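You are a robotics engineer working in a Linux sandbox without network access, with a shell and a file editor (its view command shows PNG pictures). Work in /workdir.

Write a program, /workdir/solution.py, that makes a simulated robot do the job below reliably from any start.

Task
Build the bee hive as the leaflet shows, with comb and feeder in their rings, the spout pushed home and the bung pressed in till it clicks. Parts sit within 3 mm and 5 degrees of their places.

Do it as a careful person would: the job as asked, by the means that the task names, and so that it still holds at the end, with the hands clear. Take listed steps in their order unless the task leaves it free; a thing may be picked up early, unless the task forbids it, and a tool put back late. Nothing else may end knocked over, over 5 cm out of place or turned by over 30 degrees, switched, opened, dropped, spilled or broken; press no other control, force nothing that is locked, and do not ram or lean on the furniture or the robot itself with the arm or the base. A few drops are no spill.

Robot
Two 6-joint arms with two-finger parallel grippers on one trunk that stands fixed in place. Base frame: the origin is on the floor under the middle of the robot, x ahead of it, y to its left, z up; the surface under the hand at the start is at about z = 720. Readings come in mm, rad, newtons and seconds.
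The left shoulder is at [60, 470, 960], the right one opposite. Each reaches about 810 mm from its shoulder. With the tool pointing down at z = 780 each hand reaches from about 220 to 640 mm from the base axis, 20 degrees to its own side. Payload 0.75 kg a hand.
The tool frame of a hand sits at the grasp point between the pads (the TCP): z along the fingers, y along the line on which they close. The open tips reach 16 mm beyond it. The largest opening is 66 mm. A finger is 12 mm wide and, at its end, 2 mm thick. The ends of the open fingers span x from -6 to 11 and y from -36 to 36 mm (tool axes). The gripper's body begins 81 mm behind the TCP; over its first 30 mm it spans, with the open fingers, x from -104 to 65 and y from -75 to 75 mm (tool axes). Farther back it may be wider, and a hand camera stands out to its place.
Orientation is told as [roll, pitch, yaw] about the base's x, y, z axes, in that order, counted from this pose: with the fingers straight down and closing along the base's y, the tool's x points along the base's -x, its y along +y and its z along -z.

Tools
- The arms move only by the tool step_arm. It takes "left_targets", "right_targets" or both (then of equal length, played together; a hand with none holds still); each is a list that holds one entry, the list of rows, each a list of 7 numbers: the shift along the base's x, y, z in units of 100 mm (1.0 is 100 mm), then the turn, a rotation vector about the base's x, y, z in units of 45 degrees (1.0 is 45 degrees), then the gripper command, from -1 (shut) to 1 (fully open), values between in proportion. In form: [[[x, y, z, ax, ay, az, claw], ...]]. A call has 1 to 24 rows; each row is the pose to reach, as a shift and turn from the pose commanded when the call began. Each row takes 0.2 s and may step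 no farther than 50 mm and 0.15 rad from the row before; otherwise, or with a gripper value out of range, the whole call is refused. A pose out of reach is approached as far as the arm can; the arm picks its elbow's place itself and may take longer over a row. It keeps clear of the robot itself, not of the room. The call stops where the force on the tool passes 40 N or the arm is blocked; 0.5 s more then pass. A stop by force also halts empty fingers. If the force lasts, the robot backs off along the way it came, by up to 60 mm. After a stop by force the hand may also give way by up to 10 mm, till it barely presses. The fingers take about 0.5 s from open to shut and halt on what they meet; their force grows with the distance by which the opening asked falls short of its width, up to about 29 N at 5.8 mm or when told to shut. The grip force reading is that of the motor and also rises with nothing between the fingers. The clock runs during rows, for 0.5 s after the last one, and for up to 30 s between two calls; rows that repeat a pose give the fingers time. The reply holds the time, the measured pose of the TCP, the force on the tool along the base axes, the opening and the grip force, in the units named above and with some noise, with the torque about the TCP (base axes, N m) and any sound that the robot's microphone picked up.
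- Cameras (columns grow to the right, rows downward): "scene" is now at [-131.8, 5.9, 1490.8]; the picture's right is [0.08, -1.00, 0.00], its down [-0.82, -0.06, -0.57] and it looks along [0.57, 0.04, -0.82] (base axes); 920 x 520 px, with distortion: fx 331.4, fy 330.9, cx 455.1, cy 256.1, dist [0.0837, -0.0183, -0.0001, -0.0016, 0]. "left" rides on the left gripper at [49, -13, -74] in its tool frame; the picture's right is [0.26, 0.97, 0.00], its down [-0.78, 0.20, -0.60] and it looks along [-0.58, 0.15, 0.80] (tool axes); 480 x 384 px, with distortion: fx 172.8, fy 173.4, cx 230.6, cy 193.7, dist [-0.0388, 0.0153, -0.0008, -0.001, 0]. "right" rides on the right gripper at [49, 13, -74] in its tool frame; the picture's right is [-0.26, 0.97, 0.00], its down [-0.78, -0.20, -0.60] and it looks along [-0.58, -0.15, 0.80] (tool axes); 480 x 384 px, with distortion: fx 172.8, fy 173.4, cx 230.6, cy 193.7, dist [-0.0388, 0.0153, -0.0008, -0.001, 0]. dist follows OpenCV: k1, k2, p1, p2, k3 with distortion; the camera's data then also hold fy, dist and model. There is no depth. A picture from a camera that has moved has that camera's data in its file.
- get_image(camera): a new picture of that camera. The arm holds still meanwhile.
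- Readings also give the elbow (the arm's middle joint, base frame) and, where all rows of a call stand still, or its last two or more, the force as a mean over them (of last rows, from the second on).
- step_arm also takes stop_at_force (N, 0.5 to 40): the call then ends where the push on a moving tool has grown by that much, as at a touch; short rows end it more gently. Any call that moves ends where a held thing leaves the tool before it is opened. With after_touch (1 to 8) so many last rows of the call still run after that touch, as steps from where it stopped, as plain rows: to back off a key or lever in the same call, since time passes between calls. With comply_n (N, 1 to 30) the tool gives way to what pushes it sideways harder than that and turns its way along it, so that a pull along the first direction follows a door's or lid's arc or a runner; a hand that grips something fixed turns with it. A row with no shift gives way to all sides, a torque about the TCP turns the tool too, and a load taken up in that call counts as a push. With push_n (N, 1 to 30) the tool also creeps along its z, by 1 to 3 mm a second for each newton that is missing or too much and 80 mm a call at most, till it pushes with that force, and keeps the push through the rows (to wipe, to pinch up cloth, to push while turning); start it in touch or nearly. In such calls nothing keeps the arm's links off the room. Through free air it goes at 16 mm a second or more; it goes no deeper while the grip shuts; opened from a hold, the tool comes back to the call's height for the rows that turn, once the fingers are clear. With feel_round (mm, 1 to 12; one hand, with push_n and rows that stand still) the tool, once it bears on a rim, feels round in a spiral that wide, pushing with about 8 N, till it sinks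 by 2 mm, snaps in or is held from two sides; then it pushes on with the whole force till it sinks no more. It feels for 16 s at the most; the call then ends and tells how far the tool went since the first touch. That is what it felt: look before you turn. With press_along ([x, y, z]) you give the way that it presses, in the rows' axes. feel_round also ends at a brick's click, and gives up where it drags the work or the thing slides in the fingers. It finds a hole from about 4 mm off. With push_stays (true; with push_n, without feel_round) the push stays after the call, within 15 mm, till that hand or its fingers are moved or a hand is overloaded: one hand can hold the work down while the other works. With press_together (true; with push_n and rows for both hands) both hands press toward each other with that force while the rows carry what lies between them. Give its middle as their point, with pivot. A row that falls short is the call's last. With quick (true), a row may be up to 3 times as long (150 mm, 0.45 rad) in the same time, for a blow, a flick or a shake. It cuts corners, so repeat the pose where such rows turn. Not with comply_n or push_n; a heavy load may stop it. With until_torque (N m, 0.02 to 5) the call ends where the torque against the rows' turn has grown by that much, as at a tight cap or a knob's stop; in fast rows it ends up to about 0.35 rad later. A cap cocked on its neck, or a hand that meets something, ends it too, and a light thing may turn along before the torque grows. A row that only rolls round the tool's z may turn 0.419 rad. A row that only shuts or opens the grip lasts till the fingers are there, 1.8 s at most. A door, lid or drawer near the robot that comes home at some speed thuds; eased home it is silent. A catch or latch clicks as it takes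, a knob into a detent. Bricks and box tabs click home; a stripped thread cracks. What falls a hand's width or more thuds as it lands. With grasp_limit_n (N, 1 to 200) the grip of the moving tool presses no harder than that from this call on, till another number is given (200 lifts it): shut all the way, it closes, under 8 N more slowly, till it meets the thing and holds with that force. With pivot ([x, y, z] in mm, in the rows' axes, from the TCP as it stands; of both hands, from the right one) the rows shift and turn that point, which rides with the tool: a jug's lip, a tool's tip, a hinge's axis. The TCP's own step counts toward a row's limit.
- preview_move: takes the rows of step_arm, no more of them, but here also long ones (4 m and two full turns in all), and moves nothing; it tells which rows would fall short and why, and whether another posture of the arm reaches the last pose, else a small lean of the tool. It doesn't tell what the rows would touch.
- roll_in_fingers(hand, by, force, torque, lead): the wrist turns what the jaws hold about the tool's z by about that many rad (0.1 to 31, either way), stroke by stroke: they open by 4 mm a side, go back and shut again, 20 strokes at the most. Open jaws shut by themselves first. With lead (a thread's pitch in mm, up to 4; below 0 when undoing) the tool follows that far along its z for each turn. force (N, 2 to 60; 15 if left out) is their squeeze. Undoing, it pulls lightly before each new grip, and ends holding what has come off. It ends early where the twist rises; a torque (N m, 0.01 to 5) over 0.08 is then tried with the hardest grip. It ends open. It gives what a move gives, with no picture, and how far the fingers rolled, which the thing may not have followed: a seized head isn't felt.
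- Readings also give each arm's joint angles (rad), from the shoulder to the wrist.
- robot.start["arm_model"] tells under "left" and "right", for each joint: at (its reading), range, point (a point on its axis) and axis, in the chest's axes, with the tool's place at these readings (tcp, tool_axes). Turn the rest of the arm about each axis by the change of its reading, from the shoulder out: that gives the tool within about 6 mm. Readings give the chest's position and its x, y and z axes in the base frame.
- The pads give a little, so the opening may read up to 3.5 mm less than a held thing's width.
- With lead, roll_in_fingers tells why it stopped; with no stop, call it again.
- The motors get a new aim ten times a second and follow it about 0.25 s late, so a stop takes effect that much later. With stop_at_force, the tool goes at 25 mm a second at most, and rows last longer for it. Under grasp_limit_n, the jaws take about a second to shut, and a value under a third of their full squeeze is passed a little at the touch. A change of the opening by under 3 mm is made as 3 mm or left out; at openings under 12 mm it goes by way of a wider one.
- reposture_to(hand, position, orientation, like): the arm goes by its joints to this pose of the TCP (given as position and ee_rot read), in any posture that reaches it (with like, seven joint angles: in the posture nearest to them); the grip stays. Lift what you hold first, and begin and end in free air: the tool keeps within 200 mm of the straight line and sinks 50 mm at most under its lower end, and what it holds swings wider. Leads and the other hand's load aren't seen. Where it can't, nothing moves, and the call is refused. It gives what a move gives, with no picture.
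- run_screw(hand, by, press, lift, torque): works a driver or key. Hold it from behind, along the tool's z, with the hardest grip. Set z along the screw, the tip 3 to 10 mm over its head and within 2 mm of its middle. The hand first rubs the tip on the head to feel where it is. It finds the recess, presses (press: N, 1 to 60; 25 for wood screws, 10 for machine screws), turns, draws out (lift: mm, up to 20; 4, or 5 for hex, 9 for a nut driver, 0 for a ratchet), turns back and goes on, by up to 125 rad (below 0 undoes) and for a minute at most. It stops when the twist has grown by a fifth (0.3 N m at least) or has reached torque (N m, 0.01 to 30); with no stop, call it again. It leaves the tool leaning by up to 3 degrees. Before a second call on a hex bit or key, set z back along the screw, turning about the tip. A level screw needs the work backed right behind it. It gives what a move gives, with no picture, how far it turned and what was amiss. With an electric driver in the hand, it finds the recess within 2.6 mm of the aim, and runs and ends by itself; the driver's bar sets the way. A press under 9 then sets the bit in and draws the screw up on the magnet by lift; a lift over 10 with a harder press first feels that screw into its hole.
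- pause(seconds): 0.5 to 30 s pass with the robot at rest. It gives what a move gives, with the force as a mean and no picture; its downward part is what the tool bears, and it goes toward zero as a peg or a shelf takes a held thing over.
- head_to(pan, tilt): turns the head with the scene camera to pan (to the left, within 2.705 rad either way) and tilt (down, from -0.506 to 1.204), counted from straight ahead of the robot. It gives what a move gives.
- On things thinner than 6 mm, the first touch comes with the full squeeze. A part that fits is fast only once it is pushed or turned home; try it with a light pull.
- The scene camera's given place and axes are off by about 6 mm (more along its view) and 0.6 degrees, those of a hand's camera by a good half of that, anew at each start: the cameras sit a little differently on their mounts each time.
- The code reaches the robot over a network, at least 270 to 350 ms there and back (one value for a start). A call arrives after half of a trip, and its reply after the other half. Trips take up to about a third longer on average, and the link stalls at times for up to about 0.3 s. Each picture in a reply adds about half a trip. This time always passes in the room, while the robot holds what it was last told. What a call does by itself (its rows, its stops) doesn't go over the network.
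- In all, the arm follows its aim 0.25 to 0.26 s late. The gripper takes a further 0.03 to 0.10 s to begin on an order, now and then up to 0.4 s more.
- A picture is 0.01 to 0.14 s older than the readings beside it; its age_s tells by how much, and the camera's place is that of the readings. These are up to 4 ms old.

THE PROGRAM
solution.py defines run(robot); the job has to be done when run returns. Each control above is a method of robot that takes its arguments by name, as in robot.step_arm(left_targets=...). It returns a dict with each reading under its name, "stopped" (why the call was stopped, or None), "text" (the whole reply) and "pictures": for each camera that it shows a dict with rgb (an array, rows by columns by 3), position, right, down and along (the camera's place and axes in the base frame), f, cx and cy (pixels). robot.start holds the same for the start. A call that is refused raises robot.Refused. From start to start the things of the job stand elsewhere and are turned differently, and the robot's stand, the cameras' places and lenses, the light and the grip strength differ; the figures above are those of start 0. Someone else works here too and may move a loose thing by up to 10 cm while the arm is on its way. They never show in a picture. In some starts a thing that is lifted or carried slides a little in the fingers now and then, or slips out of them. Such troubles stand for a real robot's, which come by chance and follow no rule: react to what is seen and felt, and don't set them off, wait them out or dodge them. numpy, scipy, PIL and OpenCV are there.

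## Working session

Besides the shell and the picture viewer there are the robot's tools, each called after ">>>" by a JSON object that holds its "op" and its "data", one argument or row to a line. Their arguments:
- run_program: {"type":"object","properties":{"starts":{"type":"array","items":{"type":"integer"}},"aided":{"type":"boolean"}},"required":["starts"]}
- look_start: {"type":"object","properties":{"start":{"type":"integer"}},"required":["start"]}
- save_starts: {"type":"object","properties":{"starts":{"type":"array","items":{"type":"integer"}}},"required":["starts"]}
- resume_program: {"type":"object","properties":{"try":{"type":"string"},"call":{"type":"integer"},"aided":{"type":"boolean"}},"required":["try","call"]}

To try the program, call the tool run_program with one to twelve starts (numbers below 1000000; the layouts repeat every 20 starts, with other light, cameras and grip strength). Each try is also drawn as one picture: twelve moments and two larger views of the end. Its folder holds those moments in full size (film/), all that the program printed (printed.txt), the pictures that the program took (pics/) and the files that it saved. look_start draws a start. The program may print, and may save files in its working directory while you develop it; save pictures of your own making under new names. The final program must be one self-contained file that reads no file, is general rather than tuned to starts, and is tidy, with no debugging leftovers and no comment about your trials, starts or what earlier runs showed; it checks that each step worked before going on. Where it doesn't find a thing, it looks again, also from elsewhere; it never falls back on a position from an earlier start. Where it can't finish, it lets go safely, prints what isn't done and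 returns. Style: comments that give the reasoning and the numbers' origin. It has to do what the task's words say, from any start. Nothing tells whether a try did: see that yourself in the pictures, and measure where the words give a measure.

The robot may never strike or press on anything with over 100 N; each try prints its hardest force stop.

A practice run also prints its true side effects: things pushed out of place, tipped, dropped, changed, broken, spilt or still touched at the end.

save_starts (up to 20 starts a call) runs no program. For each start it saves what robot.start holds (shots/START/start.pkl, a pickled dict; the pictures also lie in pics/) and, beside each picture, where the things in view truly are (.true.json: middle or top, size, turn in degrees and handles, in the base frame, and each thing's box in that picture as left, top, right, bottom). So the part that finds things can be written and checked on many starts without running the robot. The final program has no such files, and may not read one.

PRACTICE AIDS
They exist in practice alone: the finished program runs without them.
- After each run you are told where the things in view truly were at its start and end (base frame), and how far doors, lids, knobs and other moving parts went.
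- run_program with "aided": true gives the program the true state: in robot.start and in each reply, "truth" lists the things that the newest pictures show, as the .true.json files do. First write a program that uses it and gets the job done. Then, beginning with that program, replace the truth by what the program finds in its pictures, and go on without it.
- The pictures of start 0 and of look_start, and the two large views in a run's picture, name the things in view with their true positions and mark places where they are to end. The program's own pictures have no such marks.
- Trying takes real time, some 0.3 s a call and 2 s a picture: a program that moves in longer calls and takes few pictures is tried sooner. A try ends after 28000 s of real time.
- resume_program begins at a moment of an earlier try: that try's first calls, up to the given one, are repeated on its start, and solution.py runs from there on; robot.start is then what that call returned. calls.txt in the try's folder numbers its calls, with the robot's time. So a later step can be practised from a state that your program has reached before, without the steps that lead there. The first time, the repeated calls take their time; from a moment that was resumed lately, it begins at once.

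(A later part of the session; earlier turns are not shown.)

```bash
cd /workdir; ls runs/022_start21 runs/022_start21/film; ls dev; cat dev/h4.py; cat dev/lib.py; cat dev/rp.py; sed -n 308,332p src/g_job.py
```

```text
runs/022_start21:
calls.txt
film
film.png
log.pkl
notes.txt
pics
printed.txt
solution.py

runs/022_start21/film:
00_0s.png
01_64s.png
02_100s.png
03_153s.png
04_225s.png
05_335s.png
06_445s.png
07_583s.png
08_691s.png
09_801s.png
10_899s.png
11_1013s.png
bot.py
built.py
c1.py
c2.py
c2.sh
cal007.pkl
d1.py
d10.py
d2.py
d3.py
d4.py
d5.py
d6.py
d7.py
d8.py
d9.py
e1.py
e1_005_start3.pkl
e1_005_start7.pkl
e2.py
e3.py
ed.py
f1.py
f2.py
f3.py
f4.py
fs.py
g1.pkl
g1.py
g2.pkl
g2.py
g3.py
g4.py
g5.py
g6.py
g7.py
h1.py
h2.py
h3.py
h4.py
i1
i2
kin.py
lag.pkl
lib.py
m0.png
m1.py
m12.png
m16.png
m2.py
m3.py
m4.png
m4.py
m8.png
mk.py
mock.py
mock.sh
mont.py
n.sh
o1
o2
p2.py
p3.py
p4.py
p5.py
p6.py
plot.py
probe_lib.py
rp.py
show.py
t.py
v.png
v2.png
vis0.py
wrap.py
x1.py
x2.py
x3.py
from lib import *
R=Run(sys.argv[1]); a,b=int(sys.argv[2]),int(sys.argv[3])
est={}
for e in R.tracks:
    if e['name']=='spout': est[e['n']]=e
for e in R.log:
    if e['kind']=='call' and a<=e['n']<=b and 'truth' in e['rep']:
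        tr={t['name']:t for t in e['rep']['truth']}
        if 'entrance spout' in tr and 'blue brood frame' in tr:
            s,B=tr['entrance spout'],tr['blue brood frame']
            F=shift(*B['centre'][:2],746)@turn(Z,B['yaw']); c=apply(inv(F),np.array(s['centre']))-(0,-68.5,23)
            out=f"{e['n']} {e['f'][:4]} {e['kw'].get('camera','')} true side %.1f up %.1f togo %.1f yaw %.0f tilt %s"%(c[0],c[2],-c[1],wrap(s['yaw']-B['yaw']),s['tilt'])+f" hive {B['centre'][:2]} {B['yaw']} z {s['foot_top_z']}"
            if e['n'] in est:
                w=R.world(est[e['n']]); w.track(R.pic(e['n']),'spout'); T=w.relative('blue frame','spout')[0]; c=apply(T,22*Z)-(0,-68.5,23)
                out+=' | est side %.1f up %.1f togo %.1f axis %s'%(c[0],c[2],-c[1],(T[:3,2]/DEG)[[0,2]].round(1))
            if e['f']=='get_image': print(out)
import glob,pickle,json,os,sys,time
src=''.join(open(f).read() for f in sorted(glob.glob('/workdir/src/[a-z]_*.py')))
open('/workdir/dev/built.py','w').write(src)
from built import *
from show import grid as montage
np.set_printoptions(precision=2,suppress=True,linewidth=170)
NAMES={'hive lid':'lid','blue brood frame':'blue frame','green riser frame':'green frame','yellow honey frame':'first yellow frame','hive floor':'floor','brood board':'first board','honey board':'second board','wax comb':'comb','orange feeder':'feeder','entrance spout':'spout','cork bung':'bung'}
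def true_poses(things):
    out={}
    for t in things:
        n=NAMES.get(t['name'])
        if n is None: continue
        if n in out: n='second yellow frame'
        T=pose(p=t['centre'])@turn(Z,t['yaw'])
        if n=='spout': T=T@turn(X,90)@turn(Z,90)@shift(0,0,-22)
        else: T=T@shift(0,15 if n=='floor' else 0,-t['size'][2]/2)
        out[n]=T
    return out
def shot(s):
    st=pickle.load(open(f'/workdir/shots/{s}/start.pkl','rb'))
    return st,true_poses(json.load(open(f'/workdir/shots/{s}/pics/000_scene.true.json'))['things'])
def overlay(pic,items,s=2,im=None):
    im=cv2.resize(pic.rgb[:,:,::-1].astype(np.uint8),None,fx=s,fy=s,interpolation=cv2.INTER_CUBIC) if im is None else im
    for sight,T in items:
        for u in pic.pixels(apply(T,sight.edges(T)[0][:,:3])): cv2.circle(im,tuple(int(round(a*8)) for a in (u+.5)*s-.5),6,(0,255,0),-1,cv2.LINE_AA,3)
    return im
def read_pose(rep,side):
    r,p,y=rep[side+'_ee_rot']; return pose(rot(Z*y)@rot(Y*p)@rot(X*r),rep[side+'_position'])@DOWN
def world_of(st):
    w=World()
    for side in SIDES:
        T=read_pose(st,side); w.read(side,inverse(side,T)); w.opening[side]=st[side+'_opening']
        w.put(side+' camera',side,inv(T)@Picture(side,st['pictures'][side]).told,spread(3,.35))
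    return w
class Run:
    def __init__(s,run):
        s.dir=sorted(glob.glob(f'/workdir/runs/{run}*'))[0]; s.log=pickle.load(open(s.dir+'/log.pkl','rb'))
        calls=[e for e in s.log if e['kind']=='call' and 'pic' in e]
        files=[f for f in sorted(glob.glob(s.dir+'/pics/*.png'),key=lambda f:int(os.path.basename(f).split('_')[0])) if not os.path.basename(f).startswith('000_')]
        files=files[len(files)-len(calls):]
        s.pics={e['n']:(e,f) for e,f in zip(calls,files)}
        s.tracks=[e for e in s.log if e['kind']=='track']
    def pic(s,n):
        e,f=s.pics[n]; p=Picture(e['kw']['camera'],dict(e['pic'],rgb=cv2.imread(f)[:,:,::-1])); p.prepare(); return p
    def world(s,e):
        w=World(); w.__dict__=pickle.loads(e['world']); return w
def crop(im,uv,s,size=400):
    c=(uv.min(0)+uv.max(0))/2*s; h=max((uv.max(0)-uv.min(0)).max()*s*.6,70)
    M=np.array([[size/2/h,0,size/2-c[0]*size/2/h],[0,size/2/h,size/2-c[1]*size/2/h]])
    return cv2.warpAffine(im,M,(size,size),flags=cv2.INTER_AREA)
"""rp.py run n[:name] ... : replays tracks; red = prior, green = result"""
from lib import *
R=Run(sys.argv[1]); full='-f' in sys.argv; tiles=[]
for a in [a for a in sys.argv[2:] if a!='-f']:
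    n,_,nm=a.partition(':'); p=R.pic(int(n))
    for e in R.tracks:
        if e['n']==int(n) and nm in e['name']:
            w=R.world(e); name=e['name']; cam=p.camera+' camera'; T0=w.relative(cam,name)[0]; ok=w.track(p,name); T=w.relative(cam,name)[0]; si=w.sight(p,name)
            if not ok and e['T'] is not None: T=e['T']
            pts=p.pixels(apply(T,SHAPES[name].skin)); pts=pts[p.within(pts)]
            if len(pts)==0: continue
            c=(pts.min(0)+pts.max(0))/2; h=max((pts.max(0)-pts.min(0)).max()*.6,25); size=480
            if full: c=p.size/2; h=p.size[0]/2; size=720
            k=size/2/h; M=np.array([[k,0,size/2-c[0]*k],[0,k,size/2-c[1]*k]])
            im=cv2.warpAffine(p.rgb[:,:,::-1].astype(np.uint8),M,(size,size),flags=cv2.INTER_CUBIC)
            for TT,col in ((T0,(0,0,255)),(T,(0,255,0))):
                for u in p.pixels(apply(TT,si.edges(TT)[0][:,:3])): cv2.circle(im,tuple(int(round(x*8)) for x in M@np.r_[u,1]),9,col,-1,cv2.LINE_AA,3)
            cv2.putText(im,f'{n} {p.camera} {name} {ok}',(4,16),0,.5,(255,255,255),1); tiles.append(im)
k=2 if full else 3
while len(tiles)%k and len(tiles)>k: tiles.append(tiles[0]*0)
cv2.imwrite('/workdir/dev/v.png',np.vstack([np.hstack(tiles[i:i+k]) for i in range(0,len(tiles),k)]))
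        self.grip(side, min(grasps(name)[1] + 12, FULL_OPENING))
        self.world.attach(name, parent, spread(1.5, 2))
        self.lift(side, rise)

    def tool_for(self, name, goal):
        """The tool's pose that puts the held part at the goal."""
        T = self.world.pose(name)
        if T[:3, 0] @ goal[:3, 0] > 0.97:       # a round part needn't be turned the last bit
            goal = nearest(name, T, goal)
        return goal @ inv(self.world.local[name])

    def set_down(self, side, name, goal):
        world = self.world
        self.travel(side, inverse(side, shift(0, 0, 25) @ self.tool_for(name, goal)))
        world.slip(name, 2)
        world.track(self.picture(side), name)
        T = self.tool_for(name, goal)
        self.slide(side, shift(0, 0, 8) @ T)
        self.slide(side, shift(0, 0, -1) @ T, 4, free=False)
        self.let_go(side, name, None)
        world.loosen(name, spread(2, 2))
        world.stand(name)
        self.inspected.discard(name)

    def relocate(self, name, goals):
```

View /workdir/start0/pics/000_scene.png

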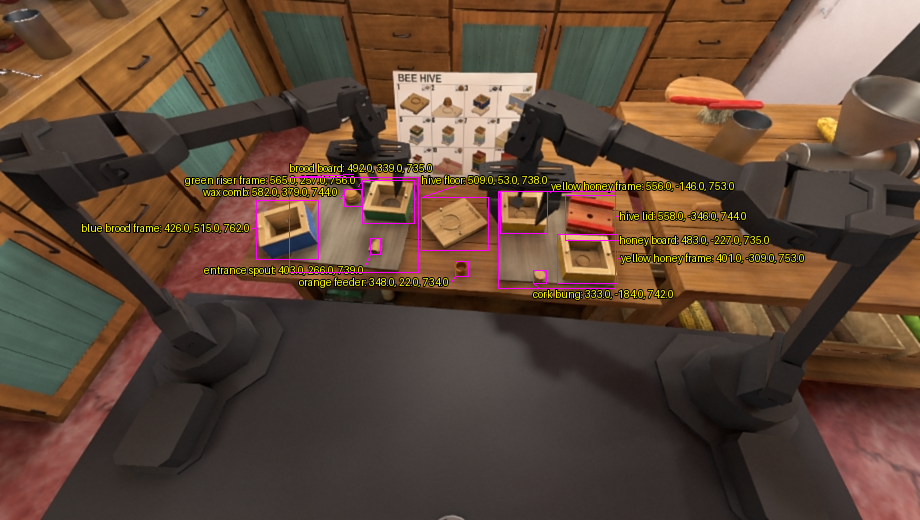

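```bash
cd /workdir/dev; grep -n "=== step" ../runs/022_start21/notes.txt; ./n.sh 022_start21 0 9999 | awk '/step 5/,/step 6/' | head -150
```

```text
27:[6] === step 0 survey t=10 cpu=12
43:[34] === step 1 clear_site t=92 cpu=20
53:[51] === step 2 lay_floor t=125 cpu=23
64:[63] === step 3 ('comb',) t=154 cpu=25
89:[86] === step 4 ('blue frame',) t=203 cpu=31
116:[115] === step 5 ('spout',) t=268 cpu=36
173:[202] === step 5 ('spout',) t=417 cpu=46
226:[280] === step 5 ('spout',) t=553 cpu=56
273:[332] === step 6 ('green frame',) t=655 cpu=64
304:[357] === step 7 ('first yellow frame',) t=707 cpu=68
342:[384] === step 8 ('second yellow frame',) t=759 cpu=72
381:[412] === step 9 ('feeder',) t=816 cpu=77
424:[454] === step 10 ('lid',) t=899 cpu=82
456:[481] === step 11 ('bung',) t=952 cpu=85
[115] === step 5 ('spout',) t=268 cpu=36
[115]   to_go spout [-31.6  92.8 123. ]
[115] plan spout left G [17.  0. 27.] z [-1.  0. -0.] goal [396. 150. 739.]
[122] grip left (0, 10) 20.60 8.50
[124] grip left (34,) 33.60 0.10
[125] plan spout left G [ 9.  0. 35.] z [-0.98  0.   -0.17] goal [378.  -2. 770.]
[133]   settle left False [ 1.1 -1.2  0. ]
[134] grip left (0, 200) 20.50 31.80
[145]   settle left False [ 0.3 -1.  -0.4]
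[148]   to_go spout [-0.5  0.9 19.5]
[153]   to_go spout [-0.2  0.8 18.5]
[159]   to_go spout [-0.5 -0.2 20.3]
[164]   settle left False [0.5 0.9 0. ]
[167]   to_go spout [-0.6 -1.8 22.4]
[172]   settle left False [ 0.7 -1.5 -0.4]
[175]   to_go spout [-3.6 -0.  19.7]
[180]   settle left False [ 0.4 -0.3  0. ]
[183]   to_go spout [-1.8  1.4 18.1]
[188]   settle left False [-1.   0.4  0.4]
[191]   to_go spout [ 0.3 -1.  19.7]
[191] SETBACK the spout does not find the entrance
[192]   to_go spout [ 0.5 -1.1 19.8]
[198] grip left (34,) 33.50 0.10
[202]   search scene spout [(0.4, [362.0, 150.0]), (0.4, [362.0, 151.0])]
[202] === step 5 ('spout',) t=417 cpu=46
[204]   to_go spout [-31.  82. 137.]
[204] plan spout left G [ 9.  0. 35.] z [-0.98  0.   -0.17] goal [380. -11. 769.]
[210] grip left (0, 200) 20.50 30.60
[223]   to_go spout [-1.  -1.2 19.8]
[228]   settle left False [ 1.2 -1.8  1.1]
[231]   to_go spout [-2.2 -0.2 20.7]
[236]   settle left False [-0.2  0.7 -0.1]
[239]   to_go spout [-2.2  0.2 20.6]
[246]   to_go spout [-0.8  0.3 18.5]
[251]   settle left False [-1.4  0.8 -1.1]
[254]   to_go spout [-2.5  0.2 19.2]
[261]   to_go spout [-2.5  0.8 19.6]
[266]   settle left False [-0.7 -1.4  0.2]
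[269]   to_go spout [-1.2 -1.1 18.7]
[269] SETBACK the spout does not find the entrance
[270]   to_go spout [-0.9 -1.3 18.9]
[276] grip left (34,) 34.40 0.10
[280]   search scene spout [(0.4, [362.0, 150.0]), (0.39, [359.0, 150.0])]
[280] === step 5 ('spout',) t=553 cpu=56
[282]   to_go spout [-31.   82.9 142. ]
[282] plan spout left G [ 9.  0. 35.] z [-0.98  0.   -0.17] goal [382. -17. 769.]
[287] grip left (0, 200) 20.30 30.80
[300]   to_go spout [-0.5  1.  20.8]
[306]   to_go spout [-1.6 -0.9 18.6]
[313]   to_go spout [-0.6  0.3 13.9]
[316] grip left (34,) 34.20 0.00
[319]   to_go spout [-1.7 -0.1 12.9]
[319] plan blue frame right G [ -2. -74.  31.] z [-0.17  0.   -0.98] goal [406. -57. 746.]
[325] grip right (0,) 45.20 31.00
[327] grip right (0,) 45.20 31.30
[328] grip right (57.2,) 57.20 0.10
[330]   miss spout [-0.2 -0.3  0.9] 1.01
[332] === step 6 ('green frame',) t=655 cpu=64
```

```bash
cd /workdir/dev; ./n.sh 022_start45 0 9999 | awk '/step 5/,/step 6/' | head -80; echo ======; ./n.sh 022_start56 0 9999 | awk '/step 11/,/step 12/' | head -80
```

```text
[114] === step 5 ('spout',) t=269 cpu=36
[114]   to_go spout [-28.8 107.9 106.2]
[114] plan spout left G [17.  0. 27.] z [-1.  0. -0.] goal [418. 232. 739.]
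[119] grip left (0, 10) 20.70 8.30
[121] grip left (34,) 33.70 0.00
[122] plan spout left G [ 9.  0. 35.] z [-0.98  0.   -0.17] goal [381.  85. 768.]
[128]   settle left False [ 0.6  0.2 -0. ]
[131] grip left (0, 200) 34.40 32.00
[131] SETBACK the fingers missed the spout
[133] grip left (48.4,) 48.50 0.00
[136]   search scene spout [(0.38, [389.0, 231.0]), (0.38, [390.0, 232.0])]
[136]   search scene bung [(0.33, [342.0, -176.0]), (0.33, [343.0, -176.0])]
[136] === step 5 ('spout',) t=310 cpu=38
[136]   to_go spout [-29.2 100.6 110.4]
[136] SETBACK no way to grasp the spout
[136] SETBACK no way to grasp the spout
[137]   search scene spout [(0.38, [389.0, 231.0]), (0.38, [390.0, 232.0])]
[137]   search scene bung [(0.35, [343.0, -176.0]), (0.35, [342.0, -176.0])]
[137] === step 5 ('spout',) t=310 cpu=40
[137]   to_go spout [-29.2 100.6 110.4]
[137] SETBACK no way to grasp the spout
[137] SETBACK no way to grasp the spout
[138]   search scene spout [(0.38, [389.0, 231.0]), (0.37, [390.0, 232.0])]
[138]   search scene bung [(0.34, [342.0, -176.0]), (0.34, [343.0, -176.0])]
[138] === step 5 ('spout',) t=310 cpu=42
[138]   to_go spout [-29.2 100.6 110.4]
[138] SETBACK no way to grasp the spout
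[138] SETBACK no way to grasp the spout
[139]   search scene spout [(0.38, [389.0, 231.0]), (0.38, [390.0, 232.0])]
[139]   search scene bung [(0.35, [343.0, -176.0]), (0.35, [342.0, -176.0])]
[139] === step 5 ('spout',) t=310 cpu=44
[139]   to_go spout [-29.2 100.6 110.4]
[139] SETBACK no way to grasp the spout
[139] SETBACK no way to grasp the spout
[140]   search scene spout [(0.38, [389.0, 231.0]), (0.37, [390.0, 232.0])]
[140]   search scene bung [(0.35, [343.0, -176.0]), (0.35, [342.0, -176.0])]
[140] === step 5 ('spout',) t=310 cpu=46
[140]   to_go spout [-29.2 100.6 110.4]
[140] SETBACK no way to grasp the spout
[140] SETBACK no way to grasp the spout
======
[376] === step 11 ('bung',) t=848 cpu=71
[376]   to_go bung [-108.1 -213.3 -217.1]
[376] plan bung left G [-0.  1. 33.] z [ 0.09 -0.49 -0.87] goal [415.  84. 936.]
[384] grip left (0, 200) 26.10 27.20
[387] SETBACK no clear way for the left arm
[392]   track left bung FAIL met 0.31 sc 0.29 sh 0.60 chi -1
[393]   to_go bung [ 2.4  8.  32.5]
[396]   to_go bung [0.4 1.4 9.1]
[397]   press [ -0.  -0. -12.] [416.4  84.9 970.1] [2.55, -3.72, 15.01]
[397]   to_go bung [0.7 2.4 4. ]
[398]   press [ -0.  -0. -18.] [415.6  85.2 967.5] [1.45, -3.11, 22.09]
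[398]   to_go bung [0.3 3.4 1.4]
[399]   press [ -0.  -0. -23.] [415.6  85.5 966.4] [3.66, -4.89, 31.32]
[399]   to_go bung [0.4 3.6 0.4]
[400]   press [ -0.  -0. -27.] [415.7  85.5 966.3] [1.6, -4.22, 36.82]
[400]   to_go bung [0.6 3.6 0.3]
[401]   press [0. 0. 0.] [415.3  86.  966.7] [0.7, -1.54, 1.83]
[401]   to_go bung [0.4 4.3 0.6]
[402] grip left (39.6,) 40.20 0.00
[405]   miss bung [0.  1.3 2.8] 0.49
[405] SETBACK the bung is not seated
[408] === step 11 ('bung',) t=921 cpu=76
[410]   to_go bung [0.2 0.5 2.1]
[410] plan bung left G [ 0. -2. 33.] z [ 0.03 -0.17 -0.98] goal [415.  86. 938.]
[415] grip left (0, 200) 26.10 27.20
[415]   to_go bung [0.6 0.3 2.5]
[416]   press [ -0.  -0. -12.] [413.8  87.1 971.3] [1.78, -2.97, 18.28]
[416]   to_go bung [0.7 0.3 2.3]
[417]   press [ -0.  -0. -18.] [413.3  87.1 969.2] [0.53, -2.71, 22.49]
[417]   to_go bung [0.3 0.8 0.2]
[418]   press [ -0.  -0. -23.] [413.4  87.4 965.5] [3.63, -5.03, 33.87]
[418]   to_go bung [ 0.6  1.2 -3.5]
[419]   press [0. 0. 0.] [412.7  87.9 965.8] [0.92, -1.57, 0.51]
[419]   to_go bung [ 0.2  2.  -3.2]
[420] grip left (39.6,) 40.20 0.10
[423]   miss bung [ 0.3 -0.  -0.4] 3.14
```

```bash
cd /workdir/dev; for r in 022_start21 022_start33; do ./n.sh $r 0 9999 | awk '/step 11/,/step 12/' | head -40; echo; done; cat > t2.py <<'E'
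from lib import *
R=Run(sys.argv[1]); a,b=int(sys.argv[2]),int(sys.argv[3])
for e in R.log:
    if e['kind']=='call' and a<=e['n']<=b:
        tr={t['name']:t for t in e['rep'].get('truth',[])}
        print(e['n'],e['f'],e['kw'].get('camera',''),e['rep'].get('t'),[ (tr[k]['centre'],tr[k]['tilt'],tr[k]['yaw']) for k in sys.argv[4:] if k in tr], e['rep'].get('left_position'),e['rep'].get('left_opening'),e['rep'].get('left_wrist_force'),e['rep'].get('heard'))
E
python3 t2.py 022_start56 390 426 'cork bung' 'hive lid'
```

```text
[481] === step 11 ('bung',) t=952 cpu=85
[483]   to_go bung [ -32.5 -159.3 -207.5]
[483] plan bung right G [ 1.  1. 33.] z [ 0.16  0.06 -0.98] goal [403. -53. 935.]
[490] grip right (0, 200) 26.20 30.70
[496]   to_go bung [-2.8  1.5 30. ]
[499]   to_go bung [ 0.9 -0.3  9.7]
[500]   press [ -0.  -0. -12.] [404.4 -51.  972.2] [-1.8, -2.16, 15.68]
[500]   to_go bung [ 0.4 -0.9  3.6]
[501] SOUND heard: snap
[501]   press [ -0.  -0. -18.] [404.5 -50.8 966.7] [1.62, 2.96, 22.91]
[501]   to_go bung [ 0.4 -1.2 -1.9]
[502]   press [ -0.  -0. -23.] [404.5 -50.8 964.2] [0.25, 1.05, 34.54]
[503]   press [0. 0. 0.] [404.3 -50.7 964.6] [-1.34, -0.44, 2.41]
[504] grip right (39.6,) 39.90 0.10
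[507]   miss bung [-0.3 -0.8 -1.1] 1.25

[304] === step 11 ('bung',) t=660 cpu=64
[306]   to_go bung [ 120.5 -119.5 -206.5]
[306] plan bung right G [ 2.  3. 33.] z [ 0.  0. -1.] goal [ 362. -148.  935.]
[312] grip right (0, 200) 25.80 33.40
[318]   to_go bung [-1.   2.6 31.6]
[321]   to_go bung [-0.5  0.8  9.6]
[322]   press [ -0.  -0. -12.] [ 363.1 -145.7  970.9] [2.25, 0.71, 15.46]
[322]   to_go bung [-0.5 -0.   4.1]
[323] SOUND heard: snap
[323]   press [ -0.  -0. -18.] [ 363.2 -145.6  965.9] [0.91, -0.31, 22.79]
[323]   to_go bung [-0.5 -0.2 -0.9]
[324]   press [ -0.  -0. -23.] [ 363.4 -145.7  963.2] [0.94, -0.95, 33.24]
[325]   press [0. 0. 0.] [ 363.3 -145.6  963.1] [-1.8, -0.96, 3.95]
[326] grip right (39.6,) 40.00 0.10
[329]   miss bung [-0.  -0.1 -1.1] 0.85

390 step_arm  888.7 [([413.0, 91.0, 982.0], 1, -19.0), ([416.0, 84.0, 947.0], 0, -134.0)] [416.6, 94.9, 999.3] 26.1 [0.2, 0.7, 1.3] None
391 get_image right None [([413.0, 91.0, 982.0], 1, -19.0), ([416.0, 84.0, 947.0], 0, -134.0)] None None None None
392 get_image left None [([413.0, 91.0, 982.0], 1, -19.0), ([416.0, 84.0, 947.0], 0, -134.0)] None None None None
393 get_image right None [([413.0, 91.0, 981.0], 1, -19.0), ([416.0, 84.0, 947.0], 0, -134.0)] None None None None
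394 step_arm  893.6 [([415.0, 85.0, 966.0], 2, -19.0), ([416.0, 84.0, 947.0], 0, -134.0)] [419.3, 90.3, 983.2] 26.1 [0.7, -0.1, 1.6] None
395 get_image right None [([415.0, 85.0, 966.0], 2, -19.0), ([416.0, 84.0, 947.0], 0, -134.0)] None None None None
396 step_arm  896.5 [([415.0, 85.0, 958.0], 2, -20.0), ([416.0, 84.0, 947.0], 0, -134.0)] [419.1, 90.3, 975.8] 26.1 [-0.7, 0.3, 3.9] None
397 step_arm  898.6 [([415.0, 85.0, 954.0], 5, -21.0), ([415.0, 85.0, 947.0], 0, -134.0)] [418.9, 90.9, 970.8] 26.1 [2.7, -2.4, 15.4] None
398 step_arm  900.6 [([414.0, 85.0, 953.0], 7, -22.0), ([415.0, 85.0, 947.0], 0, -134.0)] [418.1, 91.2, 968.2] 26.1 [1.3, -3.2, 22.1] None
399 step_arm  902.7 [([414.0, 85.0, 953.0], 6, -22.0), ([415.0, 85.0, 947.0], 0, -134.0)] [418.1, 91.4, 967.2] 26.1 [3.0, -4.7, 31.7] None
400 step_arm  904.8 [([414.0, 86.0, 953.0], 6, -23.0), ([415.0, 85.0, 947.0], 0, -134.0)] [418.2, 91.5, 967.1] 26.1 [1.6, -3.3, 36.4] None
401 step_arm  906.9 [([414.0, 86.0, 953.0], 6, -23.0), ([415.0, 85.0, 947.0], 0, -134.0)] [417.7, 91.8, 967.5] 26.1 [-0.1, -1.2, 0.1] None
402 step_arm  908.9 [([414.0, 86.0, 953.0], 6, -23.0), ([415.0, 85.0, 947.0], 0, -134.0)] [417.8, 92.0, 967.5] 40.2 [0.9, -1.7, 0.8] None
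403 step_arm  911.0 [([414.0, 86.0, 953.0], 6, -23.0), ([415.0, 85.0, 947.0], 0, -134.0)] [416.4, 93.3, 1000.6] 40.2 [-0.3, -0.3, -2.0] None
404 get_image left None [([414.0, 86.0, 953.0], 6, -23.0), ([415.0, 85.0, 947.0], 0, -134.0)] None None None None
405 get_image right None [([414.0, 86.0, 953.0], 6, -23.0), ([415.0, 85.0, 947.0], 0, -134.0)] None None None None
406 step_arm  916.4 [([414.0, 86.0, 953.0], 6, -23.0), ([415.0, 85.0, 947.0], 0, -134.0)] [277.9, 465.3, 1082.1] 40.2 [2.3, 0.6, 1.6] None
407 step_arm  921.0 [([414.0, 86.0, 953.0], 6, -23.0), ([415.0, 85.0, 947.0], 0, -134.0)] [277.4, 465.4, 1081.7] 40.2 [1.6, -0.6, 1.1] None
408 get_image scene None [([414.0, 86.0, 953.0], 6, -23.0), ([415.0, 85.0, 947.0], 0, -134.0)] None None None None
409 step_arm  926.5 [([414.0, 86.0, 953.0], 6, -23.0), ([415.0, 85.0, 947.0], 0, -134.0)] [405.2, 92.1, 1021.5] 65.9 [-3.7, 3.6, -1.7] None
410 get_image left None [([414.0, 86.0, 953.0], 6, -23.0), ([415.0, 85.0, 947.0], 0, -134.0)] None None None None
411 step_arm  930.9 [([414.0, 86.0, 953.0], 6, -23.0), ([415.0, 85.0, 947.0], 0, -134.0)] [404.7, 100.1, 1026.1] 48.0 [0.9, -0.8, -2.1] None
412 get_image left None [([414.0, 86.0, 953.0], 6, -23.0), ([415.0, 85.0, 947.0], 0, -134.0)] None None None None
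413 step_arm  933.4 [([414.0, 86.0, 953.0], 6, -23.0), ([415.0, 85.0, 947.0], 0, -134.0)] [409.9, 94.9, 996.8] 48.0 [0.2, -0.5, 1.8] None
414 step_arm  935.4 [([414.0, 86.0, 953.0], 6, -23.0), ([415.0, 85.0, 947.0], 0, -134.0)] [413.8, 90.7, 973.9] 48.0 [0.0, 0.6, 0.5] None
415 step_arm  937.1 [([414.0, 86.0, 953.0], 6, -23.0), ([415.0, 85.0, 947.0], 0, -134.0)] [413.3, 90.2, 973.6] 26.1 [-0.4, 1.1, 3.5] None
416 step_arm  939.1 [([414.0, 86.0, 953.0], 6, -23.0), ([415.0, 85.0, 947.0], 0, -134.0)] [413.3, 90.2, 973.4] 26.1 [1.7, -4.2, 18.9] None
417 step_arm  941.2 [([414.0, 86.0, 953.0], 6, -24.0), ([415.0, 85.0, 947.0], 0, -134.0)] [412.8, 90.2, 971.3] 26.1 [0.3, -3.1, 22.5] None
418 step_arm  943.2 [([414.0, 86.0, 951.0], 5, -25.0), ([415.0, 85.0, 947.0], 0, -134.0)] [412.9, 90.5, 967.6] 26.1 [3.4, -4.5, 34.5] None
419 step_arm  945.3 [([413.0, 86.0, 951.0], 5, -25.0), ([414.0, 86.0, 947.0], 0, -134.0)] [412.2, 90.9, 968.0] 26.1 [-0.1, -2.0, -1.4] None
420 step_arm  946.9 [([413.0, 86.0, 951.0], 5, -25.0), ([414.0, 86.0, 947.0], 0, -134.0)] [412.7, 92.0, 968.2] 40.2 [0.9, -1.2, -0.2] None
421 step_arm  949.0 [([413.0, 86.0, 951.0], 5, -25.0), ([414.0, 86.0, 947.0], 0, -134.0)] [411.6, 93.7, 1002.8] 40.2 [0.8, -0.2, -1.6] None
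422 get_image left None [([413.0, 86.0, 951.0], 5, -25.0), ([414.0, 86.0, 947.0], 0, -134.0)] None None None None
423 get_image right None [([413.0, 86.0, 951.0], 5, -25.0), ([414.0, 86.0, 947.0], 0, -134.0)] None None None None
424 step_arm  954.3 [([413.0, 86.0, 951.0], 5, -25.0), ([414.0, 86.0, 947.0], 0, -134.0)] [277.4, 465.5, 1082.2] 40.2 [1.9, -0.3, 1.7] None
```

```bash
cd /workdir/dev; python3 t2.py 022_start45 114 133 'entrance spout'; ./n.sh 022_start45 114 133 all; ./n.sh 022_start33 0 9999 | awk '/step 5/,/step 6/'
```

```text
114 get_image scene None [([401.0, 228.0, 739.0], 90, -87.0)] None None None None
115 step_arm  274.4 [([401.0, 228.0, 739.0], 90, -87.0)] [394.4, 227.2, 808.6] 28.5 [-2.9, 1.4, 0.7] None
116 get_image left None [([401.0, 228.0, 739.0], 90, -87.0)] None None None None
117 step_arm  277.3 [([401.0, 228.0, 739.0], 90, -87.0)] [394.4, 223.7, 769.4] 28.5 [-0.1, -0.1, 1.2] None
118 step_arm  279.4 [([401.0, 228.0, 739.0], 90, -87.0)] [393.5, 225.9, 755.6] 28.1 [-5.3, 3.0, 11.6] None
119 step_arm  281.5 [([402.0, 228.0, 739.0], 90, -86.0)] [394.5, 223.8, 755.8] 20.7 [-5.2, 3.1, 9.3] None
120 step_arm  283.7 [([393.0, 227.0, 739.0], 90, -86.0)] [385.6, 222.9, 756.1] 20.7 [3.5, -0.5, 1.7] None
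121 step_arm  285.4 [([393.0, 228.0, 739.0], 90, -86.0)] [383.8, 221.2, 756.0] 33.7 [2.3, -1.6, -0.7] None
122 step_arm  287.3 [([393.0, 228.0, 739.0], 90, -86.0)] [385.0, 219.5, 789.6] 33.7 [-0.4, 0.2, -2.2] None
123 step_arm  289.1 [([393.0, 228.0, 739.0], 90, -86.0)] [365.3, 219.3, 801.6] 41.4 [2.9, -1.4, -1.5] None
124 get_image left None [([393.0, 228.0, 739.0], 90, -86.0)] None None None None
125 step_arm  291.7 [([393.0, 228.0, 739.0], 90, -86.0)] [375.3, 221.9, 772.2] 41.4 [-1.6, 1.5, 1.7] None
126 step_arm  293.2 [([393.0, 228.0, 739.0], 90, -86.0)] [372.6, 223.0, 771.8] 41.4 [-2.3, 0.6, 1.6] None
127 step_arm  294.7 [([393.0, 228.0, 739.0], 90, -86.0)] [373.1, 223.0, 771.9] 41.4 [-1.4, 1.0, 1.0] None
128 step_arm  296.2 [([393.0, 228.0, 739.0], 90, -86.0)] [373.5, 222.3, 772.3] 41.4 [-2.2, 1.9, 1.7] None
129 step_arm  298.1 [([393.0, 228.0, 739.0], 90, -86.0)] [379.6, 220.6, 750.6] 41.4 [-2.3, 0.7, 2.2] None
130 step_arm  299.6 [([393.0, 228.0, 739.0], 90, -86.0)] [378.0, 222.0, 749.2] 41.4 [0.6, -1.7, 0.8] None
131 step_arm  301.3 [([393.0, 228.0, 739.0], 90, -86.0)] [377.6, 222.1, 749.0] 34.4 [1.8, -0.9, -1.0] None
132 pause  302.6 [([393.0, 228.0, 739.0], 90, -86.0)] [377.6, 222.2, 749.0] 34.4 [1.1, -1.0, -0.7] None
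133 step_arm  304.3 [([393.0, 228.0, 739.0], 90, -86.0)] [377.8, 222.3, 748.8] 48.5 [1.8, -1.3, 0.3] None
[114] === step 5 ('spout',) t=269 cpu=36
[114]   to_go spout [-28.8 107.9 106.2]
[114] plan spout left G [17.  0. 27.] z [-1.  0. -0.] goal [418. 232. 739.]
[116]   track left spout ok met 0.49 sc 0.39 sh 0.88 chi 1 r [-0.4 -0.3 -0.6] [ 0.5 -0.6  0. ]
[117]   settle left True [-0.7 -0.2 -0.6]
[119] grip left (0, 10) 20.70 8.30
[121] grip left (34,) 33.70 0.00
[122] plan spout left G [ 9.  0. 35.] z [-0.98  0.   -0.17] goal [381.  85. 768.]
[124]   track left spout ok met 0.50 sc 0.47 sh 1.00 chi 2 r [-2.3  3.  -3.3] [ 0.4 -0.1  0.3]
[128]   settle left False [ 0.6  0.2 -0. ]
[130]   settle left True [ 1.  -0.3  0.5]
[131] grip left (0, 200) 34.40 32.00
[131] SETBACK the fingers missed the spout
[133] grip left (48.4,) 48.50 0.00
[121] === step 5 ('spout',) t=286 cpu=36
[121]   to_go spout [-30.3 123.3 119.8]
[121] plan spout left G [17.  0. 27.] z [-1.  0. -0.] goal [386.  55. 739.]
[127]   settle left False [ 1.4 -0.7  0.1]
[129] grip left (0, 10) 20.60 9.00
[131] grip left (34,) 33.60 0.00
[132] plan spout left G [ 9.  0. 35.] z [-0.98  0.   -0.17] goal [ 340. -111.  769.]
[138]   settle left False [ 1.4 -1.   1.6]
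[140] grip left (0, 200) 20.60 32.90
[143]   track right floor FAIL met 0.33 sc 0.08 sh 0.33 chi -1
[146]   track right floor FAIL met 0.24 sc 0.04 sh 0.29 chi -1
[153]   track right floor FAIL met 0.19 sc 0.04 sh 0.33 chi -1
[153]   to_go spout [-0.8  0.4 14.8]
[155]   track right floor FAIL met 0.23 sc 0.02 sh 0.25 chi -1
[156] grip left (34,) 33.60 0.00
[159]   track right floor FAIL met 0.23 sc 0.02 sh 0.25 chi -1
[159]   track right spout FAIL met 0.32 sc 0.16 sh 0.89 chi -1
[159]   to_go spout [-1.3  0.6 13.5]
[159] plan blue frame right G [ -3. -74.  31.] z [-0.  0. -1.] goal [ 364. -152.  746.]
[166]   settle right False [-0.9 -0.3 -2.6]
[168] grip right (0,) 45.50 33.10
[170] grip right (0,) 45.20 32.60
[171] grip right (57.2,) 57.40 0.10
[173]   miss spout [ 0.  -0.   0.5] 0.22
[175] === step 6 ('green frame',) t=393 cpu=44
```

```bash
cd /workdir/dev; ./n.sh 022_start56 0 9999 all | awk '/step 7/,/step 9/' | grep -v "settle.*True" | grep -v "green frame ok\|blue frame ok\|floor ok" | cut -c1-140 | head -120
```

```text
[205] === step 7 ('first yellow frame',) t=454 cpu=45
[205]   miss first yellow frame [  30.6  237.1 -123.9] 68.83
[205] plan first yellow frame right G [ 1. 54. 30.] z [-0.5   0.   -0.87] goal [414.  84. 852.]
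[207]   track right first yellow frame ok met 0.49 sc 0.68 sh 0.50 chi 2 r [ 0.3 -0.1  1.3] [-0.2 -0.   0. ]
[212]   settle right False [ 1.3 -0.2 -0.1]
[213] grip right (0, 200) 17.60 26.40
[218]   track right first yellow frame ok met 0.47 sc 0.05 sh 0.19 chi 8 r [-0.6  0.5 -5.7] [ 0.7  0.9 -0.2]
[219]   track left first yellow frame ok met 0.34 sc 0.56 sh 0.92 chi 10 r [-0.1  0.  -2.1] [-1.2 -1.5 -0.3]
[221]   track left first yellow frame ok met 0.38 sc 0.57 sh 0.92 chi 3 r [-0.2 -0.3  0.6] [ 0.1 -0.3 -0.2]
[222]   to_go first yellow frame [-1.8  1.3 10.7]
[223]   to_go first yellow frame [ 1.8 -0.8  1.8]
[225]   track left first yellow frame ok met 0.40 sc 0.49 sh 0.92 chi 3 r [ 0.8 -0.8  1.3] [-1.2 -1.  -0.1]
[225]   to_go first yellow frame [-0.6 -0.6  0.8]
[226] grip right (30.0,) 30.40 0.00
[228]   track right first yellow frame ok met 0.51 sc 0.50 sh 0.43 chi 1 r [-0.5  0.1 -0.3] [0.7 1.3 0.2]
[229]   track left first yellow frame ok met 0.42 sc 0.55 sh 0.99 chi 5 r [-0.5  0.2  0.5] [-0.3 -0.7 -0.2]
[229]   miss first yellow frame [-0.8 -0.7  0.7] 0.51
[232] === step 8 ('second yellow frame',) t=513 cpu=50
[232]   miss second yellow frame [-308.5 -256.6 -166. ] 39.34
[232] plan second yellow frame right G [ -1. -54.  30.] z [ 0.5   0.   -0.87] goal [414.  84. 892.]
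[234]   track right second yellow frame ok met 0.52 sc 0.37 sh 0.51 chi 1 r [0.4 0.4 0.8] [ 0.1 -0.2 -0. ]
[238] grip right (0, 200) 17.60 26.80
[241]   track left first yellow frame ok met 0.48 sc 0.65 sh 0.97 chi 1 r [-0.2  0.3  0.5] [ 0.1 -0.4  0.1]
[245]   track right second yellow frame FAIL met 0.27 sc 0.01 sh 0.16 chi -1
[246]   track left first yellow frame FAIL met 0.19 sc 0.22 sh 0.59 chi -1
[246]   track left second yellow frame FAIL met 0.26 sc 0.41 sh 0.93 chi -1
[246] SETBACK the second yellow frame is not to be seen in the hand
[250]   track right second yellow frame FAIL met 0.30 sc 0.04 sh 0.27 chi -1
[253] grip right (30.0,) 30.40 0.10
[257] === step 8 ('second yellow frame',) t=576 cpu=54
[259]   track right second yellow frame ok met 0.62 sc 0.63 sh 0.93 chi 1 r [-3.6  1.3 -0.3] [-0.1 -0.2  0.9]
[259]   miss second yellow frame [-303.  -258.4 -165.9] 39.70
[259] plan second yellow frame right G [ -1. -54.  30.] z [ 0.5   0.   -0.87] goal [414.  84. 892.]
[261]   track right second yellow frame ok met 0.54 sc 0.28 sh 0.51 chi 0 r [0.4 0.  0.1] [-0.1  0.1 -0.1]
[265] grip right (0, 200) 17.60 26.70
[268]   track left first yellow frame ok met 0.48 sc 0.65 sh 0.96 chi 0 r [-0.1  0.4  0.2] [ 0.  -0.2  0.1]
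[269] SOUND heard: thud
[269] STOPPED stopped in row 7 (right hand): the held thing left the tool; the commanded pose is now the measured one
[269] SETBACK the right arm stopped in row 7 (right hand): the held thing left the tool; the commanded pose is now the measured one
[270]   to_go second yellow frame [-303.9 -259.     8.5]
[271] grip right (14.0,) 14.00 0.00
[275] === step 8 ('second yellow frame',) t=618 cpu=57
[277]   track right second yellow frame ok met 0.58 sc 0.64 sh 0.98 chi 1 r [-1.5 -1.   3.8] [-0.1 -0.1 -0.7]
[277]   miss second yellow frame [-303.5 -260.6 -166.3] 38.76
[277] plan second yellow frame right G [ -1. -54.  30.] z [ 0.5   0.   -0.87] goal [415.  84. 892.]
[280]   track right second yellow frame ok met 0.56 sc 0.46 sh 0.54 chi 1 r [ 0.  -0.1  0.8] [-0.   0.3 -0. ]
[287] grip right (0, 200) 17.60 26.80
[290]   track left first yellow frame ok met 0.49 sc 0.65 sh 0.97 chi 0 r [ 0.1 -0.1  0.4] [-0.  -0.2 -0.1]
[294]   track right second yellow frame ok met 0.43 sc 0.04 sh 0.14 chi 2 r [ 2.6 -0.5 -0.3] [-0.9 -1.   0.3]
[295]   track left first yellow frame ok met 0.38 sc 0.49 sh 0.53 chi 1 r [ 0.2 -0.   0.3] [ 0.2 -0.2 -0.2]
[295]   track left second yellow frame ok met 0.39 sc 0.62 sh 0.90 chi 6 r [ 0.6 -0.  -0.1] [ 0.8  1.5 -0.2]
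[297]   track left first yellow frame FAIL met 0.30 sc 0.18 sh 0.42 chi -1
[297]   track left second yellow frame ok met 0.34 sc 0.57 sh 0.92 chi 32 r [-0.9  0.4 -3.4] [ 0.1  0.1 -0.1]
[298]   to_go second yellow frame [ 3.  -1.8 15.4]
[299]   to_go second yellow frame [ 3.1 -3.4 11.8]
[300]   to_go second yellow frame [ 2.6  4.2 12.1]
[301]   track left first yellow frame ok met 0.37 sc 0.43 sh 0.31 chi 6 r [0.3 0.1 1.2] [-0.7 -0.5 -0.2]
[301]   track left second yellow frame ok met 0.36 sc 0.56 sh 0.91 chi 3 r [-0.2  0.2 -0.7] [ 0.8  1.  -0.4]
[301]   to_go second yellow frame [ 2.3  5.1 11.4]
[303]   track right second yellow frame ok met 0.48 sc 0.04 sh 0.16 chi 5 r [-0.1 -0.4 -1.4] [ 0.  -1.  -0.2]
[304]   track left first yellow frame ok met 0.35 sc 0.54 sh 0.69 chi 1 r [ 0.3 -0.4 -0.1] [ 0.  -0.1 -0.1]
[304]   track left second yellow frame ok met 0.40 sc 0.64 sh 0.90 chi 3 r [ 0.3 -0.6 -0.5] [ 0.   0.5 -0.3]
[306]   track left first yellow frame FAIL met 0.35 sc 0.13 sh 0.31 chi -1
[306]   track left second yellow frame ok met 0.35 sc 0.58 sh 0.91 chi 8 r [-0.3  0.4  0.1] [ 1.1  0.1 -0.1]
[307]   to_go second yellow frame [ 2.4 -1.1 10.1]
[308]   to_go second yellow frame [-0.1 -1.7  3.1]
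[310]   track left first yellow frame ok met 0.44 sc 0.39 sh 0.29 chi 11 r [ 1.4 -0.1  0.1] [-1.7 -0.1  0.3]
[310]   track left second yellow frame ok met 0.39 sc 0.53 sh 0.91 chi 0 r [-0.6  0.1 -0.4] [0.1 1.  0.2]
[310]   to_go second yellow frame [ 0.7 -0.1  3.1]
[311] grip right (30.0,) 30.40 0.00
[313]   track right second yellow frame ok met 0.55 sc 0.67 sh 0.47 chi 29 r [-2.4 -0.9 -9.1] [ 0.2 -0.3  0.3]
[314]   track left first yellow frame ok met 0.37 sc 0.36 sh 0.28 chi 3 r [ 0.1 -0.1  1.1] [1.  0.4 0.1]
[314]   track left second yellow frame ok met 0.38 sc 0.57 sh 1.00 chi 8 r [ 0.9 -0.2 -1.9] [ 0.7  0.6 -0. ]
[314]   miss second yellow frame [0.9 0.2 0.6] 0.67
[317] === step 9 ('feeder',) t=714 cpu=63
```

```bash
cd /workdir/dev; python3 rp.py 022_start56 219:first 245:second 246:first 246:second 297:first 297:second; python3 t2.py 022_start56 236 254 | head -0; python3 - <<'E'
from lib import *
R=Run('022_start56')
for e in R.log:
    if e['kind']=='call' and (236<=e['n']<=254 or 264<=e['n']<=272):
        tr=[t for t in e['rep'].get('truth',[]) if 'yellow' in t['name']]
        print(e['n'],e['f'],e['kw'].get('camera',''),e['rep'].get('t'),[(t['centre'],t['tilt'],t['yaw']) for t in tr][1:], e['rep'].get('right_position'),e['rep'].get('right_opening'),e['rep'].get('right_gripper_force'))
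E
```

```text
236 step_arm  522.4 [([390.0, -316.0, 753.0], 0, -94.0)] [446.7, -322.2, 758.2] 38.6 0.0
237 step_arm  523.9 [([390.0, -316.0, 753.0], 0, -94.0)] [446.0, -321.3, 757.7] 38.6 0.0
238 step_arm  525.6 [([389.0, -316.0, 753.0], 0, -94.0)] [446.0, -321.4, 757.6] 17.6 26.8
239 step_arm  527.4 [([390.0, -316.0, 778.0], 0, -94.0)] [446.5, -321.2, 782.6] 17.6 27.0
240 step_arm  533.4 [([389.0, -316.0, 778.0], 0, -94.0)] [445.8, -321.0, 783.1] 17.6 26.7
241 get_image left None [([389.0, -316.0, 779.0], 0, -94.0)] None None None
242 step_arm  540.0 [([277.0, -408.0, 1053.0], 18, -174.0)] [291.8, -458.6, 1071.4] 17.6 27.1
243 step_arm  545.7 [([436.0, 40.0, 951.0], 9, -137.0)] [472.2, -1.3, 973.4] 17.6 27.1
244 step_arm  547.2 [([415.0, 84.0, 935.0], 7, -133.0)] [454.9, 45.1, 955.8] 17.6 27.2
245 get_image right None [([416.0, 84.0, 934.0], 7, -133.0)] None None None
246 get_image left None [([416.0, 84.0, 934.0], 7, -133.0)] None None None
247 pause  550.3 [([416.0, 85.0, 934.0], 7, -133.0)] [455.3, 45.8, 954.7] 17.6 27.3
248 step_arm  552.4 [([413.0, 81.0, 975.0], 7, -133.0)] [451.7, 42.5, 995.8] 17.6 27.3
249 step_arm  558.1 [([391.0, -317.0, 760.0], 7, -93.0)] [447.5, -321.7, 782.0] 17.6 27.6
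250 get_image right None [([392.0, -317.0, 759.0], 6, -93.0)] None None None
251 step_arm  560.6 [([394.0, -313.0, 753.0], 0, -94.0)] [450.7, -317.4, 775.2] 17.6 26.8
252 step_arm  562.8 [([395.0, -312.0, 753.0], 0, -93.0)] [451.6, -317.1, 772.2] 17.6 27.1
253 step_arm  565.1 [([395.0, -312.0, 753.0], 0, -93.0)] [451.2, -316.6, 772.6] 30.4 0.1
254 step_arm  566.9 [([395.0, -312.0, 753.0], 0, -93.0)] [449.6, -317.6, 801.0] 30.4 0.1
264 step_arm  592.0 [([395.0, -312.0, 753.0], 0, -93.0)] [451.1, -317.7, 758.1] 37.8 0.1
265 step_arm  593.6 [([395.0, -312.0, 753.0], 0, -93.0)] [451.6, -318.1, 757.9] 17.6 26.7
266 step_arm  595.5 [([395.0, -312.0, 778.0], 0, -93.0)] [451.7, -318.0, 783.1] 17.6 26.6
267 step_arm  601.3 [([395.0, -312.0, 779.0], 0, -93.0)] [451.3, -317.9, 783.3] 17.6 27.1
268 get_image left None [([395.0, -312.0, 779.0], 0, -93.0)] None None None
269 step_arm  604.3 [([397.0, -315.0, 753.0], 0, -94.0)] [450.8, -317.8, 933.2] 0.0 20.9
270 pause  605.6 [([397.0, -315.0, 753.0], 0, -94.0)] [450.5, -317.7, 933.4] 0.0 21.4
271 step_arm  607.3 [([397.0, -315.0, 753.0], 0, -94.0)] [451.2, -317.5, 933.5] 14.0 0.0
272 step_arm  609.3 [([397.0, -315.0, 753.0], 0, -94.0)] [453.7, -316.9, 980.7] 14.0 0.1Exception ignored on flushing sys.stdout:
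BrokenPipeError: [Errno 32] Broken pipe
```

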